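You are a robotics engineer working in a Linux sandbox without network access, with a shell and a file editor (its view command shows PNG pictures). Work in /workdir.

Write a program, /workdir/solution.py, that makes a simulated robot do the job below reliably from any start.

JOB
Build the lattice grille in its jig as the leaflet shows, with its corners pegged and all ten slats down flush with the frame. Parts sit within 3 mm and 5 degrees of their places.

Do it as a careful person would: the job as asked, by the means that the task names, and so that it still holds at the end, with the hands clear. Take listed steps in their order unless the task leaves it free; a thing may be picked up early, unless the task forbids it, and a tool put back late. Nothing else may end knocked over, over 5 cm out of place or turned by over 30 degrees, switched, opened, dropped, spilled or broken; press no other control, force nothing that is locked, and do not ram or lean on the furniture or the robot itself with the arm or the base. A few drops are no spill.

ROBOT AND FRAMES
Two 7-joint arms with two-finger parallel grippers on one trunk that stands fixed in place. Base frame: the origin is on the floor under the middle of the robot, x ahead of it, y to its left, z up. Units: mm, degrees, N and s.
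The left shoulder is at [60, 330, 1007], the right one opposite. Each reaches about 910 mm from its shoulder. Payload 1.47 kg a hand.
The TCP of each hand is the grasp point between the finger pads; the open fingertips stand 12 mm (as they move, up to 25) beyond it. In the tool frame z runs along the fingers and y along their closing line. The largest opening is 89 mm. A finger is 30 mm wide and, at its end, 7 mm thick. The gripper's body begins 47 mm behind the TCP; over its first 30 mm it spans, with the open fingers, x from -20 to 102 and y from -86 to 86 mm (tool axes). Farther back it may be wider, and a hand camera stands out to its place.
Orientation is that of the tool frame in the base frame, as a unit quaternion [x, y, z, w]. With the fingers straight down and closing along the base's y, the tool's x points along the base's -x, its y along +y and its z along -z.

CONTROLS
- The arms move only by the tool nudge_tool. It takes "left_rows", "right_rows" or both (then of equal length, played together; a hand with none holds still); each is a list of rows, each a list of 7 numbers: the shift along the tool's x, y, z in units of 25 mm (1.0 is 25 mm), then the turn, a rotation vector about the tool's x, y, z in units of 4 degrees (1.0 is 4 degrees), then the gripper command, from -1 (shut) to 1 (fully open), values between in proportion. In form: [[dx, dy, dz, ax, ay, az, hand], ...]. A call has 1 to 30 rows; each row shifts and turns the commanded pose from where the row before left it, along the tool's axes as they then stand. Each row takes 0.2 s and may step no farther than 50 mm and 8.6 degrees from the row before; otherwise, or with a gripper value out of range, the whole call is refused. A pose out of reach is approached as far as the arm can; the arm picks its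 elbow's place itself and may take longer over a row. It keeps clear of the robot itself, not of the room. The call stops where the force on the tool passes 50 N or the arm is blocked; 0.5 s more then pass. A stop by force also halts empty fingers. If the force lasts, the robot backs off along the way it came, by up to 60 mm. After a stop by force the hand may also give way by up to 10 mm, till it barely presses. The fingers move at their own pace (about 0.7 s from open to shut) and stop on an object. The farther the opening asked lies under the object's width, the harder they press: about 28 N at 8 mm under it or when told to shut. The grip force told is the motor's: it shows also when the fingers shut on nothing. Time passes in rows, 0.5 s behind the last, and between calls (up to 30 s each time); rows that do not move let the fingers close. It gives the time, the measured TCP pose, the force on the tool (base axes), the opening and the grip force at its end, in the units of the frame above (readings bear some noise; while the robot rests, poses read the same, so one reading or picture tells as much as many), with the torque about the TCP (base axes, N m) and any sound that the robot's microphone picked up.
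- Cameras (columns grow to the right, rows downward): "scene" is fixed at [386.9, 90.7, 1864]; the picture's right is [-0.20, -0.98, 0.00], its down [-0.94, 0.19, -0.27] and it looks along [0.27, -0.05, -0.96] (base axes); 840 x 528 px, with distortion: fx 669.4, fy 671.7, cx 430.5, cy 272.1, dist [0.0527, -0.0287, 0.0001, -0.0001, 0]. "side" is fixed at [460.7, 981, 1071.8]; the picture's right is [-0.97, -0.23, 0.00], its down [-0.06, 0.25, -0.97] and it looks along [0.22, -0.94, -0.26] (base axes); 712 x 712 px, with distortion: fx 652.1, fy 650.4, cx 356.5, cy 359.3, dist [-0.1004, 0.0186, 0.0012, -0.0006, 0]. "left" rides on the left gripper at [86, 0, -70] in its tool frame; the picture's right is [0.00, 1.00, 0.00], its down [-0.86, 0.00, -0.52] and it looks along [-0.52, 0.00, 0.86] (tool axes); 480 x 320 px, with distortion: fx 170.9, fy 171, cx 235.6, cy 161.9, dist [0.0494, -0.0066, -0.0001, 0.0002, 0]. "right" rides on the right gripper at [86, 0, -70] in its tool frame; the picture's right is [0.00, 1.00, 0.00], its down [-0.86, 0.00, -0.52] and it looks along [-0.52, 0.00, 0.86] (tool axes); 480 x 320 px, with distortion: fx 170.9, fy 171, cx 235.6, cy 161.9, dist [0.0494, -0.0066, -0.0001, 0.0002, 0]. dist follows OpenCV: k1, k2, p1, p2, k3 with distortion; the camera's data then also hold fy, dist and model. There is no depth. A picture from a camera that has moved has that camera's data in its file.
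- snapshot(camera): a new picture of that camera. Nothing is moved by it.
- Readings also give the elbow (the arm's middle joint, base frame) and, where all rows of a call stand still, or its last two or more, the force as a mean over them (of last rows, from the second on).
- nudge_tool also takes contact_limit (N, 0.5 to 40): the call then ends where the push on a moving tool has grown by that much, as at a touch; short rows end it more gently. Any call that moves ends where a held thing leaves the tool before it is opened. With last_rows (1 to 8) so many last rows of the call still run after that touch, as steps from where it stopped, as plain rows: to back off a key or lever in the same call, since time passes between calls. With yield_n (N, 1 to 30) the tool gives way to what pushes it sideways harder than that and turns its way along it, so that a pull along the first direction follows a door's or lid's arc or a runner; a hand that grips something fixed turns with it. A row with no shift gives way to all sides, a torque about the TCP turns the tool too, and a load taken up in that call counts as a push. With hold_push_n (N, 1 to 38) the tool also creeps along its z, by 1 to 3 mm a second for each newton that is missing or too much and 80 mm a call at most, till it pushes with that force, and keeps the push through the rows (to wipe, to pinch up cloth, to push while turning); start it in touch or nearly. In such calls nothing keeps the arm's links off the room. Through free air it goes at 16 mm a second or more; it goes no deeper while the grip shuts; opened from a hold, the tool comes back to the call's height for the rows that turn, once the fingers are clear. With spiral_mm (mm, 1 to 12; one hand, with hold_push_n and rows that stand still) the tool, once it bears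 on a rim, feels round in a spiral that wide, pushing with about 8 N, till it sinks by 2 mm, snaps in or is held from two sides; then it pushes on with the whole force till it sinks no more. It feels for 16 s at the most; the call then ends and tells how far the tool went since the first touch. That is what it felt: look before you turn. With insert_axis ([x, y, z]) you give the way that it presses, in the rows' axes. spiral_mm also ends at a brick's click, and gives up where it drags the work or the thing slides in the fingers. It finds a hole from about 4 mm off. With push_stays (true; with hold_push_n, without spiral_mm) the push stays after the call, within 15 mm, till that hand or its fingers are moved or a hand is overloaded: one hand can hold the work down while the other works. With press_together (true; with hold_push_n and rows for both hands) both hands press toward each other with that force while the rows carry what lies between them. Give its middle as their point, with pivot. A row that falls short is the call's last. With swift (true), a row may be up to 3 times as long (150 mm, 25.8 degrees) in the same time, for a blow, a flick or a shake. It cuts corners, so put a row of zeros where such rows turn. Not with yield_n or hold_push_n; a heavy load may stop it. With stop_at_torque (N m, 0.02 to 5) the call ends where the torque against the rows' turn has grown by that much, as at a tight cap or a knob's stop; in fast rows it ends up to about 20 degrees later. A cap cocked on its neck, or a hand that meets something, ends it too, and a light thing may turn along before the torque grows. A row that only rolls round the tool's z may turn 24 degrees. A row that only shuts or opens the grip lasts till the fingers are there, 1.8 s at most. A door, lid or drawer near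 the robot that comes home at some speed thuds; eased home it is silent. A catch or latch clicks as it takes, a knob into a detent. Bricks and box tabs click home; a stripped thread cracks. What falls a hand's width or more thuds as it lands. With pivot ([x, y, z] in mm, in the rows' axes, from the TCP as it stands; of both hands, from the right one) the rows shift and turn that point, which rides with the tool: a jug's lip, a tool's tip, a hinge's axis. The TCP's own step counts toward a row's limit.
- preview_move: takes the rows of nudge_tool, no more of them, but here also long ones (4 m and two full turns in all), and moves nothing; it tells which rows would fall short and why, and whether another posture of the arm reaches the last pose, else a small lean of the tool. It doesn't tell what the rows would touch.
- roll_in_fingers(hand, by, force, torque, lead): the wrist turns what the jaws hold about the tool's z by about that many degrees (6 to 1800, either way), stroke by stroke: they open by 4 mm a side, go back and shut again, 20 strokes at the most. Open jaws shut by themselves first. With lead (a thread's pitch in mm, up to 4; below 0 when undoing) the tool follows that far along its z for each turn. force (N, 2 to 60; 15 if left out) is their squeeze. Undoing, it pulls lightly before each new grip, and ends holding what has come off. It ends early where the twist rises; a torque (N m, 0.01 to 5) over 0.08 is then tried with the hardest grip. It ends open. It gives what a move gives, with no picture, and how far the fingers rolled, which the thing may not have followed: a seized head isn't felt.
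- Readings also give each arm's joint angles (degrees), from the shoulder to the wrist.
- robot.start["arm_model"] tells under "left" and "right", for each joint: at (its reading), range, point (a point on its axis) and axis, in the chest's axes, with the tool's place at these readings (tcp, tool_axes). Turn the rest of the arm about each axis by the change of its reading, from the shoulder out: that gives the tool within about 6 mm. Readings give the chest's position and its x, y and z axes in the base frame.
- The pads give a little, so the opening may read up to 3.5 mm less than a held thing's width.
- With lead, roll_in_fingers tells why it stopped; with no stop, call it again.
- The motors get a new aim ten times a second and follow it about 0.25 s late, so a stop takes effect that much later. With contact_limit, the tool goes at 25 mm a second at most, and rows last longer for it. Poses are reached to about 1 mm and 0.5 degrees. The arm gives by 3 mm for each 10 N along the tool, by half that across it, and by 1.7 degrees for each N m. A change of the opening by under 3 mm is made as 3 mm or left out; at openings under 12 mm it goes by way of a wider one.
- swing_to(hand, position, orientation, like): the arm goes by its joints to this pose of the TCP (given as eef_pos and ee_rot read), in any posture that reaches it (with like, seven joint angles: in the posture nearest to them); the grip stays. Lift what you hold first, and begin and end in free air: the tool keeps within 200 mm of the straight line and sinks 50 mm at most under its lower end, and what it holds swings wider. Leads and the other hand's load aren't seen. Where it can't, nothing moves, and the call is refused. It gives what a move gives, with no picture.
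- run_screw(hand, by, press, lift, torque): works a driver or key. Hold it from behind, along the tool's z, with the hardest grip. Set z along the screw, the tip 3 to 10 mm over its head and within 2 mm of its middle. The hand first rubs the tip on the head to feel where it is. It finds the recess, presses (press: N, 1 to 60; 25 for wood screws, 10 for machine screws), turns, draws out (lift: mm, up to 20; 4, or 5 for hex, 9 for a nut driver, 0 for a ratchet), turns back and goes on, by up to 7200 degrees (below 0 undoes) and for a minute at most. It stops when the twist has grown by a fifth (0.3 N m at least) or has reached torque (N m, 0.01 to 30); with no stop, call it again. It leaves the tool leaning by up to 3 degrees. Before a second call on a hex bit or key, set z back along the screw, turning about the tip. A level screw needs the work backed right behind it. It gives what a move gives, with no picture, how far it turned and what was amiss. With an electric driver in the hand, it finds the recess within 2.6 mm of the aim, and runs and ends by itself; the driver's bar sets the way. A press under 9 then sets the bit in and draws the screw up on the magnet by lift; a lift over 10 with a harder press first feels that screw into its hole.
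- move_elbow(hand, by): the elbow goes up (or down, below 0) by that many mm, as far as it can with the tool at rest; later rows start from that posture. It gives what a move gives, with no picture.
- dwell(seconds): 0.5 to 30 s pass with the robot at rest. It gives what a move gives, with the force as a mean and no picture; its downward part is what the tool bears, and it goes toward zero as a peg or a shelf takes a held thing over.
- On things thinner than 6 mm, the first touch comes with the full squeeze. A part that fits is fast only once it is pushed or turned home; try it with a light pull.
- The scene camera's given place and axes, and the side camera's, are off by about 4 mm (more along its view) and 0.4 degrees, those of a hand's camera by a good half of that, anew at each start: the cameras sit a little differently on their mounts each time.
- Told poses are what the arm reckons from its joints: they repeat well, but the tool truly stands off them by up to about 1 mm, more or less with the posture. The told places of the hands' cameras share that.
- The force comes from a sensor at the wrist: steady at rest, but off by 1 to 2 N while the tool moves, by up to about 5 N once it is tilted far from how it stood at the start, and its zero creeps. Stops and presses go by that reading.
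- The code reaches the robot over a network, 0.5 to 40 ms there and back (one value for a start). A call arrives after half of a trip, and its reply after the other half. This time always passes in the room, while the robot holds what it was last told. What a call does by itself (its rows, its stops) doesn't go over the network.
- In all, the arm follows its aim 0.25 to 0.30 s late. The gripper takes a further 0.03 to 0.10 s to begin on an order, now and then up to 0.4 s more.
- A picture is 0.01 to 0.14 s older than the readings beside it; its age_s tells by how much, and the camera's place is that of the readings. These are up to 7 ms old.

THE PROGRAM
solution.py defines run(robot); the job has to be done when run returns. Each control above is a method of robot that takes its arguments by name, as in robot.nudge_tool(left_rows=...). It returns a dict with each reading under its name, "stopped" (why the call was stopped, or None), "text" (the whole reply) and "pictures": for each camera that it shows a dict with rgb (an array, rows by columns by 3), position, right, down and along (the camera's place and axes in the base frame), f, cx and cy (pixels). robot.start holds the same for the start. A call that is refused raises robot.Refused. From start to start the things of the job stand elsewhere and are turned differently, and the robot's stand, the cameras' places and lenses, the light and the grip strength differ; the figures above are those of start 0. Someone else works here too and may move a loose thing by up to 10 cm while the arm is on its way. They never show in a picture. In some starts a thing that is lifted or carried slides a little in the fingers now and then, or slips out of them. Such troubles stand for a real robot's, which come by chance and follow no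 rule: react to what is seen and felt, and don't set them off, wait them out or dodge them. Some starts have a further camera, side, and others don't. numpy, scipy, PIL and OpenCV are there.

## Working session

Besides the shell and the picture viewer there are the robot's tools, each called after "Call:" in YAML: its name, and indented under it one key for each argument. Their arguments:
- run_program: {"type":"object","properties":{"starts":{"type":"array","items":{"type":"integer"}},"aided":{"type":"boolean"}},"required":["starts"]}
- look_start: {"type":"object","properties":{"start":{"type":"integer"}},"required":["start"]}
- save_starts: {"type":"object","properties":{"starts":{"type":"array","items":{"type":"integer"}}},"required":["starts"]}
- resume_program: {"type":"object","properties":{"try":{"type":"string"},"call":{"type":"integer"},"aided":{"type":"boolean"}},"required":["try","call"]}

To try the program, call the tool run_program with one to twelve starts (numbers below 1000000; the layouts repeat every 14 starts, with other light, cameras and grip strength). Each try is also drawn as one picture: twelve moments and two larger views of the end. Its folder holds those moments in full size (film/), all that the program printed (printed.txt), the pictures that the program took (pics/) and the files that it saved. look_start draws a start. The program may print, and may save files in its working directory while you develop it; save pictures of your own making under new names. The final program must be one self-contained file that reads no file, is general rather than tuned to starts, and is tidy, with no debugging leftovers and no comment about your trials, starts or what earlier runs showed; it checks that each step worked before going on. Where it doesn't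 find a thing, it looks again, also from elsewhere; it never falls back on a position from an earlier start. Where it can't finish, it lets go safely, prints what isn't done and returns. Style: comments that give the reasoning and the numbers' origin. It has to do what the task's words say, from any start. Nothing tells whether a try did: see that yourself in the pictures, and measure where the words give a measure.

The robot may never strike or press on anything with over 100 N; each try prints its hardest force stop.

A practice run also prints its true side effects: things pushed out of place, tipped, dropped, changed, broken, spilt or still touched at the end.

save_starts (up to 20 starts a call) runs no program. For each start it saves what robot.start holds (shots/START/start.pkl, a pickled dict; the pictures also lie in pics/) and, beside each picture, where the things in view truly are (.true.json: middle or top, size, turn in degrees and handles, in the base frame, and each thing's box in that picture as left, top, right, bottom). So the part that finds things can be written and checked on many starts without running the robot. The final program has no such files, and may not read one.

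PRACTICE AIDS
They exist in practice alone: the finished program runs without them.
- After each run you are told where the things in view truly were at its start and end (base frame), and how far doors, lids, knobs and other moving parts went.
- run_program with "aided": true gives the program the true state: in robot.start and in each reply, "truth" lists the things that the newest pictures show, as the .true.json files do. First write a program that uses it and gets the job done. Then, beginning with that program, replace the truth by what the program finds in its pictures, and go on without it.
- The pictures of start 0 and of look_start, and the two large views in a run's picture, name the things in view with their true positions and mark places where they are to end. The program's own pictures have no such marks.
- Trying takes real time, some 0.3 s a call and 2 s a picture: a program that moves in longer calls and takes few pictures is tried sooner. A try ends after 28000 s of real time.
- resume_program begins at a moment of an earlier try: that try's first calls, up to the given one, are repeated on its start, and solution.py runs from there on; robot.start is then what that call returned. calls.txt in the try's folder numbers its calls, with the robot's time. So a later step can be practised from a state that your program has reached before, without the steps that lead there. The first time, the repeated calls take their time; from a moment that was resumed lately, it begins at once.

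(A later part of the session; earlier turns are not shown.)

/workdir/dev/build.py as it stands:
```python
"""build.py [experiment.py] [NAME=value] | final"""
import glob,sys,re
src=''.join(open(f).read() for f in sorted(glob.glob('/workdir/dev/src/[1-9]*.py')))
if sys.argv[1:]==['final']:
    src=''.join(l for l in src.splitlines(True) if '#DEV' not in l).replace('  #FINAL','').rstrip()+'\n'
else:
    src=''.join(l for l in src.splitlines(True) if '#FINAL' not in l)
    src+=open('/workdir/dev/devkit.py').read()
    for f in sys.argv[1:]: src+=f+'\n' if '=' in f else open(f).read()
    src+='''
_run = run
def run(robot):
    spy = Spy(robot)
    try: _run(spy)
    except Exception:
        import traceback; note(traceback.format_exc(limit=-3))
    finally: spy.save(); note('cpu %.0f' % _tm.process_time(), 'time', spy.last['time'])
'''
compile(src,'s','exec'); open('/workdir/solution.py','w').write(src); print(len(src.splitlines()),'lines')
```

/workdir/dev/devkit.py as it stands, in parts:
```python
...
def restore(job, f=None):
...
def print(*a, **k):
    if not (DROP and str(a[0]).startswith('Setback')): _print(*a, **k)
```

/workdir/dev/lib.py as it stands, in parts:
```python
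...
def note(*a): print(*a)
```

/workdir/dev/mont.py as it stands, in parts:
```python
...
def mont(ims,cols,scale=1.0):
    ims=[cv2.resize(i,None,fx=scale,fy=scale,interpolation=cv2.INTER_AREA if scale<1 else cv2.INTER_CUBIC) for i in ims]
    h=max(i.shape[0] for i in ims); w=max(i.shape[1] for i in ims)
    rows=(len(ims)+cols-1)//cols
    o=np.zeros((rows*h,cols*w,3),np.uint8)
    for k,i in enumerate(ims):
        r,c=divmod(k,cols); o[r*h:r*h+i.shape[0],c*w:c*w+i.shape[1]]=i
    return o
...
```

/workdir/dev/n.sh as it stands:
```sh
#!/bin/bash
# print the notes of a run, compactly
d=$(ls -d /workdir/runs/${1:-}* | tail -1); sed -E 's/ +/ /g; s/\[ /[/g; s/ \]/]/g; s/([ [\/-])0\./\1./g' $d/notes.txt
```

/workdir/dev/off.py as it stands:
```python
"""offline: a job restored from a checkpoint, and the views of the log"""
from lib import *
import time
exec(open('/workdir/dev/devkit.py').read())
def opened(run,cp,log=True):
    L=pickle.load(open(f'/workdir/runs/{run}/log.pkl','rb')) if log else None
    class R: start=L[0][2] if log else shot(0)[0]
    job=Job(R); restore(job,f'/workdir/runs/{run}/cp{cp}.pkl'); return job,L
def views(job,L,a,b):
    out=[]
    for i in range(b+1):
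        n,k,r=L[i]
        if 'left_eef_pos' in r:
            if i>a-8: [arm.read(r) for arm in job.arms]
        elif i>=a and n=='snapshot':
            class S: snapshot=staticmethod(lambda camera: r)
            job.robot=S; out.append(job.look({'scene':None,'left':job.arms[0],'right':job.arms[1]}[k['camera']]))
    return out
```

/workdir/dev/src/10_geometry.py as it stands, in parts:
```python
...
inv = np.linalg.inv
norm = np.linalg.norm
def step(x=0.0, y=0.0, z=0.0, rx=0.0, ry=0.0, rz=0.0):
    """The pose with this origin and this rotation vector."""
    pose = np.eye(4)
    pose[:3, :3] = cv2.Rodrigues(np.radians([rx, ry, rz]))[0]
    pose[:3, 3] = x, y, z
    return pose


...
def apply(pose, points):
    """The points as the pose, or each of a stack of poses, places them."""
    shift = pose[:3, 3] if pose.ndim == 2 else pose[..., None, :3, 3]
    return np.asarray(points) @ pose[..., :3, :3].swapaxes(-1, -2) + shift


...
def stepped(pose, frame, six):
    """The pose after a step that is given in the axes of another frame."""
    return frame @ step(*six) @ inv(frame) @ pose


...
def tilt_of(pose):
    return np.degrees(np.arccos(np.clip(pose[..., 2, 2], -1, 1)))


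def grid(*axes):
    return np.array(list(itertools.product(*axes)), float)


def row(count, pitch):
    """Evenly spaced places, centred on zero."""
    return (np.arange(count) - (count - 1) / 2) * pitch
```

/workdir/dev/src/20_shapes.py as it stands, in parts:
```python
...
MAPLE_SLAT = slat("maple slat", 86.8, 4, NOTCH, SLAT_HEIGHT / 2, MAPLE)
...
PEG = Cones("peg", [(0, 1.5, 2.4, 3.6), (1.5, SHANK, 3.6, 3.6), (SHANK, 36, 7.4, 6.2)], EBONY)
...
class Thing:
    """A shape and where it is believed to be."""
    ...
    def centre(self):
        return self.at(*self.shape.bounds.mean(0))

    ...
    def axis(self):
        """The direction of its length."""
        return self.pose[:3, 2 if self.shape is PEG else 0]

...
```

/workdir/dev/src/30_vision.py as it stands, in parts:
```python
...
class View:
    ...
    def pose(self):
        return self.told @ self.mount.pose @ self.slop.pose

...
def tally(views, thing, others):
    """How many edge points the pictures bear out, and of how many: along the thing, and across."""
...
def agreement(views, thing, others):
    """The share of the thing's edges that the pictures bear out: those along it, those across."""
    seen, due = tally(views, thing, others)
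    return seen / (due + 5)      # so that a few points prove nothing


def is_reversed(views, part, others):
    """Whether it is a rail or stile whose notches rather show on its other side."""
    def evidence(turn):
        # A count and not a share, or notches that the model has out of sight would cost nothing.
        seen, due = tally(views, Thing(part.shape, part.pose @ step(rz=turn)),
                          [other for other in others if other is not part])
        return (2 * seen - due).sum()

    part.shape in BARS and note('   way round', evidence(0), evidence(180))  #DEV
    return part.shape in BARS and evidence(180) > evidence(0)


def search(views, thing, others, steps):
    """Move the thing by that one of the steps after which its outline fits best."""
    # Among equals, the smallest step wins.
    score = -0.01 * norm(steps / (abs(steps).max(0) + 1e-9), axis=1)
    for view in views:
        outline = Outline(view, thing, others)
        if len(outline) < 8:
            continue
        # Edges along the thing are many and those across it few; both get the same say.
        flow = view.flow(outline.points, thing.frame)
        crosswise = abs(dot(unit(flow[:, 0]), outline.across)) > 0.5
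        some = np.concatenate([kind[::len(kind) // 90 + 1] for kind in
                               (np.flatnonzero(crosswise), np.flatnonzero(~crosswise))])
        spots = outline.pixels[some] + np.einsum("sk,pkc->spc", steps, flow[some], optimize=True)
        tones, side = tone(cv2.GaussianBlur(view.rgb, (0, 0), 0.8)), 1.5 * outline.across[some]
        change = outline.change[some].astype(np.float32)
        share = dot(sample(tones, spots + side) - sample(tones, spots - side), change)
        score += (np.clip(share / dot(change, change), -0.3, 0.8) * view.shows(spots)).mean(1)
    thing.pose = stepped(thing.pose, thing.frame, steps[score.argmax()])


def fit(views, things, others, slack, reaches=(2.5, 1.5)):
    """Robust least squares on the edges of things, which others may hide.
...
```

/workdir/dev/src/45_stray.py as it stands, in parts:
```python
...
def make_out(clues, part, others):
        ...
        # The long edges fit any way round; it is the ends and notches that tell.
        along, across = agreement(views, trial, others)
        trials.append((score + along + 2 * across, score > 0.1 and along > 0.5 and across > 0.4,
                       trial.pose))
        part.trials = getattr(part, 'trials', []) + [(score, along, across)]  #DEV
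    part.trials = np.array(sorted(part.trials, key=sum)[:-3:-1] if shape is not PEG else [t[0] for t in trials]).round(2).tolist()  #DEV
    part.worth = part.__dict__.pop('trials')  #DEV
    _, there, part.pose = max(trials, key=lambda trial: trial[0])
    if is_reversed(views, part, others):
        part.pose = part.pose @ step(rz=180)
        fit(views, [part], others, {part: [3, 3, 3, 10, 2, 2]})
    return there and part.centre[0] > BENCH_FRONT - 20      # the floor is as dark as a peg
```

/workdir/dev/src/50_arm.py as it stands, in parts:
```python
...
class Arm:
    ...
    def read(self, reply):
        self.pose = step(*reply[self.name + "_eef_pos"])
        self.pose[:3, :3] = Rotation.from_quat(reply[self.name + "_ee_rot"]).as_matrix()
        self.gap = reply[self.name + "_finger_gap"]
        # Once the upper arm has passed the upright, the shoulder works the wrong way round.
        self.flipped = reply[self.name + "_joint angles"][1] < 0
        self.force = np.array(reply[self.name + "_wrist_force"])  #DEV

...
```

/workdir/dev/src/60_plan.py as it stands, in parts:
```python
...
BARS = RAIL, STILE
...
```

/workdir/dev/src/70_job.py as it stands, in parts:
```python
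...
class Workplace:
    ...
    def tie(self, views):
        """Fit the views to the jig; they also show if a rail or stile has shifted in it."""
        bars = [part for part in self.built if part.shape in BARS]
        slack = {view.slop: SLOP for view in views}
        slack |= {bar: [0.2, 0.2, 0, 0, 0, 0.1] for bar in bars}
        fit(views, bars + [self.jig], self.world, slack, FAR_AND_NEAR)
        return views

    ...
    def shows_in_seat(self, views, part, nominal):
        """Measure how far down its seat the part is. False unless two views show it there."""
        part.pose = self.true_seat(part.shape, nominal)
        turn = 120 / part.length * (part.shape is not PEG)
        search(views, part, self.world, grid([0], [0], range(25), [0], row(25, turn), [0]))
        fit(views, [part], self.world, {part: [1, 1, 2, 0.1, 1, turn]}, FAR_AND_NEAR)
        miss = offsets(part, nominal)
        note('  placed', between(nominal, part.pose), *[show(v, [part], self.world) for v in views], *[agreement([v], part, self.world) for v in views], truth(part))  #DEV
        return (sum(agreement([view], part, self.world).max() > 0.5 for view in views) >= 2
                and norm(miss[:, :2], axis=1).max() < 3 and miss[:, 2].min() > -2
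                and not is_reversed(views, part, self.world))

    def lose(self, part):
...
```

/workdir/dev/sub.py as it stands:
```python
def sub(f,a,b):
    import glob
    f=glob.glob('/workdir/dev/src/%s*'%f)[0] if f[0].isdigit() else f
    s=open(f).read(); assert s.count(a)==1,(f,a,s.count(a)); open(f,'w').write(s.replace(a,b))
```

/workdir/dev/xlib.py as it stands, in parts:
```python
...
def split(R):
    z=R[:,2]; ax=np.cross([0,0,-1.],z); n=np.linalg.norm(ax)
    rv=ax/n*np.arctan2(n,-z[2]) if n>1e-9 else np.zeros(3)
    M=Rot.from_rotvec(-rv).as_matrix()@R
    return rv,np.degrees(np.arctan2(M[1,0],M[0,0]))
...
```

```bash
cd /workdir/dev; ./n.sh 027_start40 | grep -A34 '^\[515\]' | sed -E 's/ #[0-9]+ [0-9]+\/[0-9.]+\/[0-9.]+//g' | cut -c1-110 | grep -v 'sight\|gap\|check'; for s in 33 38; do ./n.sh 027_start$s | grep -B4 -A3 press | sed -E 's/ #[0-9]+ [0-9]+\/[0-9.]+\/[0-9.]+//g' | cut -c1-110; done; cat > /tmp/a.py <<'E'
import sys; sys.path.insert(0,'/workdir/dev')
from off import *
job,L=opened('027_start40',567); ims=[]; print(job.jig.pose[:3,3])
M=[p for p in job.built if p.shape is MAPLE_SLAT]; M.sort(key=lambda p:p.centre[1]); print('believed',np.array([p.centre[0] for p in M]), [p.centre for p in job.built if p.shape in BARS])
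for a,b in (566,567),(599,612):
    V=job.tie(views(job,L,a,b))
    for p in M: fit(V,[p],job.world,{p:[2,.5,0,0,0,.2]},(2.5,1.5,1.5))
    print(a,np.array([p.centre[0] for p in M]))
    ims+=[v.rgb[...,::-1].astype(np.uint8) for v in V]
cv2.imwrite('out/a.png',mont([ims[0],ims[2]],2,1.6))
E
timeout 200 python /tmp/a.py
```

```text
[515] seat maple slat right tilt .0
[520] held [-1.03 -.55 .06 -.01 -.05 -.04] [.89 .75]
[525] held [-.01 -.13 -.01 -.1 -.23 .02] [.73 .74]
[525] above [.32 .06 26.64 .16 .01 -.01]
[530] held [.37 -.08 .04 -.05 .01 -.05] [.76 .73]
[530] dipped [.06 .35 18.88 -. .02 -.09] [.8 -.9 .3]
[536] placed [.42 .97 .11 . .05 -.21] [.93 .43] [.83 .59] 
[536] pick right q0 s0 t1 p10 r0 d13 .0
[546] seat maple slat right tilt .0
[551] held [-.1 -.92 .44 -.01 -.3 -.22] [.73 .73]
[556] held [-.42 .04 .1 -.11 -.14 .01] [.85 .71]
[556] above [.09 .02 26.62 -.39 -.12 -.27]
[561] held [.19 .33 -.16 -.12 .06 -.04] [.89 .68]
[561] dipped [.45 -.2 19.1 -.05 .21 .2] [.9 -.4 .8]
[567] placed [.81 .38 .03 -.01 .06 .09] [.93 .43] [.88 .62] 
[567] pick left q0 s0 t-1 p10 r0 d12 .0
[577] seat walnut slat left tilt .0
[582] held [.27 -.38 .03 .18 .17 -.29] [.76 .45]
[587] held [.63 .04 -.51 .05 -.42 -.15] [.66 .65]
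[587] above [-.52 .14 26.14 -.05 .35 -.34]
[592] held [.15 -.4 -.33 .02 .11 .18] [.69 .65]
[592] dipped [.1 -.32 18.89 .32 -.07 .16] [.3 -.5 .3]
[593] STOP row 6 ( touch
[598] placed [.98 .41 8.64 -. -3.27 .4] [.73 .38] [.86 .55] 
[598] press left [1.75 15.49] 12
[602] STOP row 12 touch
[612] placed [.61 -.06 8.72 -.08 -3.77 .1] [.89 .74] [.62 .55] [.66 .57] 
[713] above [.95 .04 27.69 8.04 -.12 -.45]
[718] held [-.02 -.03 -2.72 .09 -.9 -.05] [.72 .79]
[718] dipped [.33 .87 18.4 8.14 -.65 -.02] [1.1 -1.7 2.9]
[723] placed [.24 .05 2.11 -.01 -1.67 -.19] [.56 .] [.72 .] 
[723] press right [-1.41 5.62] 12
[742] placed [.61 -.21 .28 .02 .05 -.06] [.59 .33] [.48 .38] [.73 .77] 
[750] placed [.56 -.64 -.22 .01 -.08 -.05] [.83 .] [.97 .] 
[750] way round 164.0 106.0
[652] above [-.45 . 26.61 -8.33 2.13 -.19]
[657] held [.21 .36 -.06 .05 .1 -.21] [.67 .77]
[657] dipped [-.05 -.47 18.77 -8.18 -. -.12] [-.2 1. -.1]
[662] placed [-.05 .19 1.67 -.01 1.6 .24] [.58 .62] [.79 .] 
[662] press right [5.02 -1.69] 12
[668] SHORT right [1.35 -1.72 -4.89 .26 .05 .35] [22.4, 67.8, -6.4, 42.5, 7.0, 55.7, 107.6]
[681] placed [.09 .04 -.07 -.03 -.1 .31] [.79 .75] [.59 .] [.51 .25] 
[689] placed [-.73 -.09 .25 -. .2 .15] [.8 .17] [.97 .52] 
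[734.03  19.14 740.27]
believed [734.52 734.27 734.32 734.16 734.11 734.46] [array([642.34,  19.73, 763.07]), array([825.59,  19.9 , 763.07]), array([733.77, 144.49, 763.07]), array([ 733.46, -105.25,  763.07])]
566 [734.51 734.05 734.19 734.16 734.23 734.5 ]
599 [734.25 734.12 734.12 734.11 733.85 734.42]
```

View /workdir/dev/out/a.png

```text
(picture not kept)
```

```bash
cd /workdir/dev; cat > /tmp/e.py <<'E'
import sys; sys.path.insert(0,'/workdir/dev')
from sub import sub
s=open('/workdir/dev/src/30_vision.py').read()
a=s.index('def is_reversed'); b=s.index('def search')
s=s[:a]+'''def better_turn(views, part, others):
    """The part's pose after a half turn, if its notches and laps then fit better; else None."""
    def evidence(pose):
        # A count and not a share, or notches that the model has out of sight would cost nothing.
        seen, due = tally(views, Thing(part.shape, pose),
                          [other for other in others if other is not part])
        return (2 * seen - due).sum()

    middle = part.pose @ step(*part.shape.bounds.mean(0))
    axes = np.eye(3)[:3 if part.shape in BARS else 0 if part.shape is PEG else 1]
    poses = [part.pose] + [stepped(part.pose, middle, (0, 0, 0, *180 * axis)) for axis in axes]
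    part.shape is not PEG and note('   way round', part.shape.name, np.array([evidence(p) for p in poses]))  #DEV
    best = max(poses, key=evidence)
    return None if best is part.pose else best


'''+s[b:]
open('/workdir/dev/src/30_vision.py','w').write(s)
sub('45','''    if is_reversed(views, part, others):
        part.pose = part.pose @ step(rz=180)
''','''    turned = better_turn(views, part, others)
    if turned is not None:
        part.pose = turned
''')
sub('70','''        return (sum(agreement([view], part, self.world).max() > 0.5 for view in views) >= 2
                and norm(miss[:, :2], axis=1).max() < 3 and miss[:, 2].min() > -2
                and not is_reversed(views, part, self.world))
''','''        # One flank of a walnut slat may be lost in shadow; an empty seat's notches give about 0.3.
        *_, second, best = sorted(agreement([view], part, self.world).max() for view in views)
        return (second > 0.35 and second + best > 1
                and norm(miss[:, :2], axis=1).max() < 3 and miss[:, 2].min() > -2
                and better_turn(views, part, self.world) is None)
''')
E
python /tmp/e.py; cat > st.py <<'E'
import sys,glob,re,collections
c=collections.defaultdict(collections.Counter)
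for f in sum((glob.glob('/workdir/runs/%s*/notes.txt'%a) for a in sys.argv[1:]),[]):
    k=None;n=0
    for l in open(f):
        m=re.search(r'\] seat (\w+).* (left|right) tilt',l)
        if m or 'cpu' in l:
            if k: c[k][n]+=1
            k=m and m.groups(); n=0
        n+='dipped' in l
for k in sorted(c): print(k,sorted(c[k].items()))
E
python st.py 026 027; cat > w1.py <<'E'
# half-turn evidence (lengthwise, crosswise) for every located or placed slat in the logs
from off import *
import re,lib
def ev(V,p,w,pose):
    s,d=tally(V,Thing(p.shape,pose),[o for o in w if o is not p]); return 2*s-d
for run in sys.argv[1:]:
    notes=open(f'../runs/{run}/notes.txt').read().splitlines(); job=None; out=[]
    for l,nx in zip(notes,notes[1:]):
        m=re.match(r'\[(\d+)\] (locate (maple|walnut) slat True|  placed)',l)
        if not m or 'checkpoint' not in nx: continue
        cp=int(m[1])
        if job is None: job,L=opened(run,cp)
        job.built={}; job.strays=set(); restore(job,f'../runs/{run}/cp{cp}.pkl')
        if 'locate' in l: V=views(job,L,cp-12,cp)[-3:]; p=job.world[-1]
        else:
            V=job.tie(views(job,L,cp-1,cp)); a=job.arms[L[cp][1]['camera']=='left']; p=min(job.built,key=lambda p:abs(apply(inv(p.pose),apply(a.pose,[0,0,50]))[1])+100*(p.shape is PEG)+100*abs(p.axis@a.pose[:3,1]))
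            if len(job.built)<9 or p.shape in BARS: continue
        a,b=ev(V,p,job.world,p.pose),ev(V,p,job.world,p.pose@step(z=24,rx=180))
        out.append('%s%d%s t%.0f %+d%+d'%('L' if 'locate' in l else 'p',cp,p.shape.name[0],tilt_of(p.pose),*(a-b))+('!!' if (a-b).sum()<0 else ''))
    print(run,' | '.join(out),flush=True); del L
E
timeout 550 python w1.py 027_start40 027_start35 025_start11 025_start12
```

```text
('maple', 'right') [(1, 82), (2, 1), (3, 1)]
('peg', 'left') [(1, 39), (2, 3), (6, 1)]
('peg', 'right') [(1, 12), (2, 2)]
('rail', 'left') [(0, 1), (1, 27)]
('rail', 'right') [(1, 1)]
('stile', 'left') [(0, 1), (1, 8)]
('stile', 'right') [(1, 19), (2, 1)]
('walnut', 'left') [(1, 52), (3, 1), (4, 3), (6, 2)]
('walnut', 'right') [(1, 3), (2, 1)]
027_start40 p359m t0 +26+9 | L382m t180 -26-23!! | p443m t0 -51-25!! | p474m t0 +27+17 | p505m t0 +22+10 | p536m t0 +24+16 | p567m t0 +12+19 | L652w t3 +67+92 | L737w t4 +69+85 | L821w t4 +61+88 | L850w t4 +73+108 | L946w t4 +87+91 | L1051w t4 +97+78 | L1158w t4 +92+84 | L1251w t4 +89+86 | L1339w t4 +73+74 | L1460w t4 +96+88
027_start35 p368m t0 +24+7 | p399m t0 +36+9 | p430m t0 +42+1 | p461m t0 +27+3 | p492m t0 +24+16 | p541m t0 +19+27 | p572w t0 +20+31 | L662w t3 +137+114 | p719w t0 +14+33
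025_start11 p836m t0 +23+24 | p867m t0 +29+17 | p898m t0 +26+23 | L924m t0 +62+64 | p954m t0 +23+10 | L981m t11 +49+115 | p1011m t0 +18+19 | L1036w t19 +120+156 | p1075w t0 +11+30 | L1101w t1 +202+155 | L1180w t1 +144+104 | p1210w t0 +12+6 | L1235w t1 +141+175
025_start12 L495m t1 +88+60 | p525m t0 +26+3 | p556m t0 +19-7 | p587m t0 +26-2 | p618m t0 +32+0 | p649m t0 +10+6 | L674m t91 +91+154 | p738m t0 +6+2 | L772w t1 +100+112 | L847w t1 +123+91 | p877w t0 +10+32 | L902w t2 +170+180 | p933w t0 +8+8 | L968w t2 +137+224
```

```bash
cd /workdir/dev; cat > /tmp/e.py <<'E'
import sys; sys.path.insert(0,'/workdir/dev')
from sub import sub
sub('30','''        return (2 * seen - due).sum()
''','''        return (2 * seen - due).sum() + 15 * (pose is part.pose)     # a wrong turn costs 50 or more
''')
E
python /tmp/e.py; cat > st2.py <<'E'
import sys,glob,re,numpy as np
np.set_printoptions(precision=1,suppress=True,linewidth=200)
v=lambda l:np.array(re.findall(r'\[(.*?)\]',l)[1].split(),float)
for f in sorted(sum((glob.glob('/workdir/runs/%s*/notes.txt'%a) for a in sys.argv[1:]),[])):
    k=None; line=f.split('/')[-2][4:]
    for l in open(f):
        m=re.search(r'\] seat (\w+).* (left|right) tilt',l)
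        if 'pick' in l: g=' '.join(l.split()[4:7])
        if m: k=m[1]; D=[]
        elif 'dipped' in l: D.append(v(l)[[0,1,2,4,5]])
        elif 'placed' in l and k:
            if k=='walnut': line+=' | %d %s'%(len(D),v(l)[:2])
            if len(D)>2 and k!='peg': print('   ',k,g,*D)
            k=None
    print(line)
E
python st2.py 026 027 | sed -E 's/ +/ /g; s/\[ /[/g'
```

```text
start27 | 1 [0.5 0.2] | 1 [1.1 0.5] | 1 [0.1 0.2] | 1 [-0.6 -0.1]
 walnut s0 t1 p10 [-0.4 -0.3 22.5 0.1 0.2] [-0.3 -0.1 22.7 0.1 -0.1] [0. 0.1 22.9 -0.1 0.4] [-0.7 0.1 19.3 0.7 -0.1]
start28 | 1 [0.5 -0.6] | 4 [0.5 0.9] | 1 [0.3 0.7] | 1 [0. 0.8]
start29 | 1 [0.9 0.6] | 1 [0.2 -0.5] | 1 [-0.5 -0.4] | 1 [-0.1 -0.1]
 walnut s-1 t1 p20 [0.5 0.4 19.5 -1.4 -0.1] [1.2 0.4 19.5 -1.5 0.1] [0.8 0.3 19.7 -1.5 -0. ] [-0.4 0. 19.4 1.3 0.1] [1.1 0.7 19.2 -1.4 -0.2] [0.6 0.5 17.5 -0.5 -0. ]
start30 | 1 [-0.6 0.2] | 1 [-1.1 -0.1] | 1 [-0.8 0.3] | 6 [-0.7 -0.3]
start31 | 1 [-0.2 0.6] | 1 [0.7 -0.1] | 1 [0.4 0. ] | 1 [0.7 0.3]
start32 | 1 [0. -0.2] | 1 [-1.6 -0.2] | 1 [0.8 -0.6] | 1 [0.3 -0.2]
start33 | 1 [-0.6 -0.4] | 1 [-0.9 0.7] | 1 [0. 0.4] | 1 [0.2 0.1]
start34 | 1 [-0.1 -0.1] | 1 [-0. 0.1] | 1 [0.5 -0.1] | 1 [0.2 -0.3]
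 maple s0 t1 p10 [0.3 -0.3 22. 0.1 -0.2] [0.3 -0.4 21.5 -0.5 -0.1] [0.6 -0.1 19.4 0.2 -0.1]
 walnut s0 t1 p10 [0.1 -0.2 22.9 0.6 -0.1] [0.5 0.2 22.7 0.4 0.2] [0.3 0.6 21. -0.5 0. ] [-0.5 0.2 20.9 -0.3 0. ]
 walnut s-1 t1 p20 [0.3 0. 27.3 -1.4 -0.3] [-0.3 0.2 22.4 1.8 0.2] [0.4 0.7 22.6 1.4 0. ] [0. 0.2 20.3 0.4 0.1]
start35 | 1 [-1.4 -0.2] | 4 [0.5 -0.2] | 1 [0.5 0. ] | 4 [0.2 -0.2]
start36 | 1 [-0.5 -0.7] | 1 [-1.1 0.3] | 1 [0. 0.1] | 1 [0.2 0.4]
 walnut s-1 t1 p15 [-1.4 -0.1 19.6 1.2 0. ] [-0. 0.4 22.1 -0. 0. ] [0.3 -0. 19.3 0. -0.1]
start37 | 1 [0. -0.5] | 1 [-1.2 0.3] | 3 [-0.2 0. ] | 1 [0.5 -0.2]
start38 | 1 [0.4 0.4] | 1 [1. -0.3] | 1 [0.2 -0.1] | 1 [-0.1 0.2]
start39 | 1 [0.5 -0.6] | 1 [0.8 -0.8] | 1 [0.7 -0.7] | 1 [0.4 -0.6]
start40 | 1 [1. 0.4] | 1 [-0.6 -1.1] | 1 [0.5 -0.4] | 1 [-1.8 0.3] | 1 [-0.1 0.1] | 1 [0.5 0.2] | 1 [-1.5 0.1] | 1 [0.2 0.2] | 2 [2.2 0.1]
```

```bash
cd /workdir/dev; cat > /tmp/e.py <<'E'
import sys; sys.path.insert(0,'/workdir/dev')
from sub import sub
sub('70','''# Aims to try at a rim, in mm; the joints stick by about the 0.4 mm of play.
TRIES = [(0, 0), (0, 0), (0.6, 0), (-0.6, 0), (0, 0.6), (0, -0.6)]
''','''# Aims to try at a rim, in mm, nearest first. The arm's joints stick by about the
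# 0.4 mm of play, and light from one side shifts a dark slat's picture by as much.
TRIES = [(0, 0)] + sorted(grid(row(5, 0.6), row(5, 0.6))[:, ::-1], key=norm)[:13]
''')
sub('30','''        return (2 * seen - due).sum() + 15 * (pose is part.pose)     # a wrong turn costs 50 or more
''','''        return (2 * seen - due).sum() + 15 * (pose is part.pose)     # a wrong turn costs some 50
''')
E
python /tmp/e.py; python build.py; rm -f ../runs/026*/log.pkl ../runs/027_start3[1-46-9]/log.pkl
```

```text
2047 lines
```

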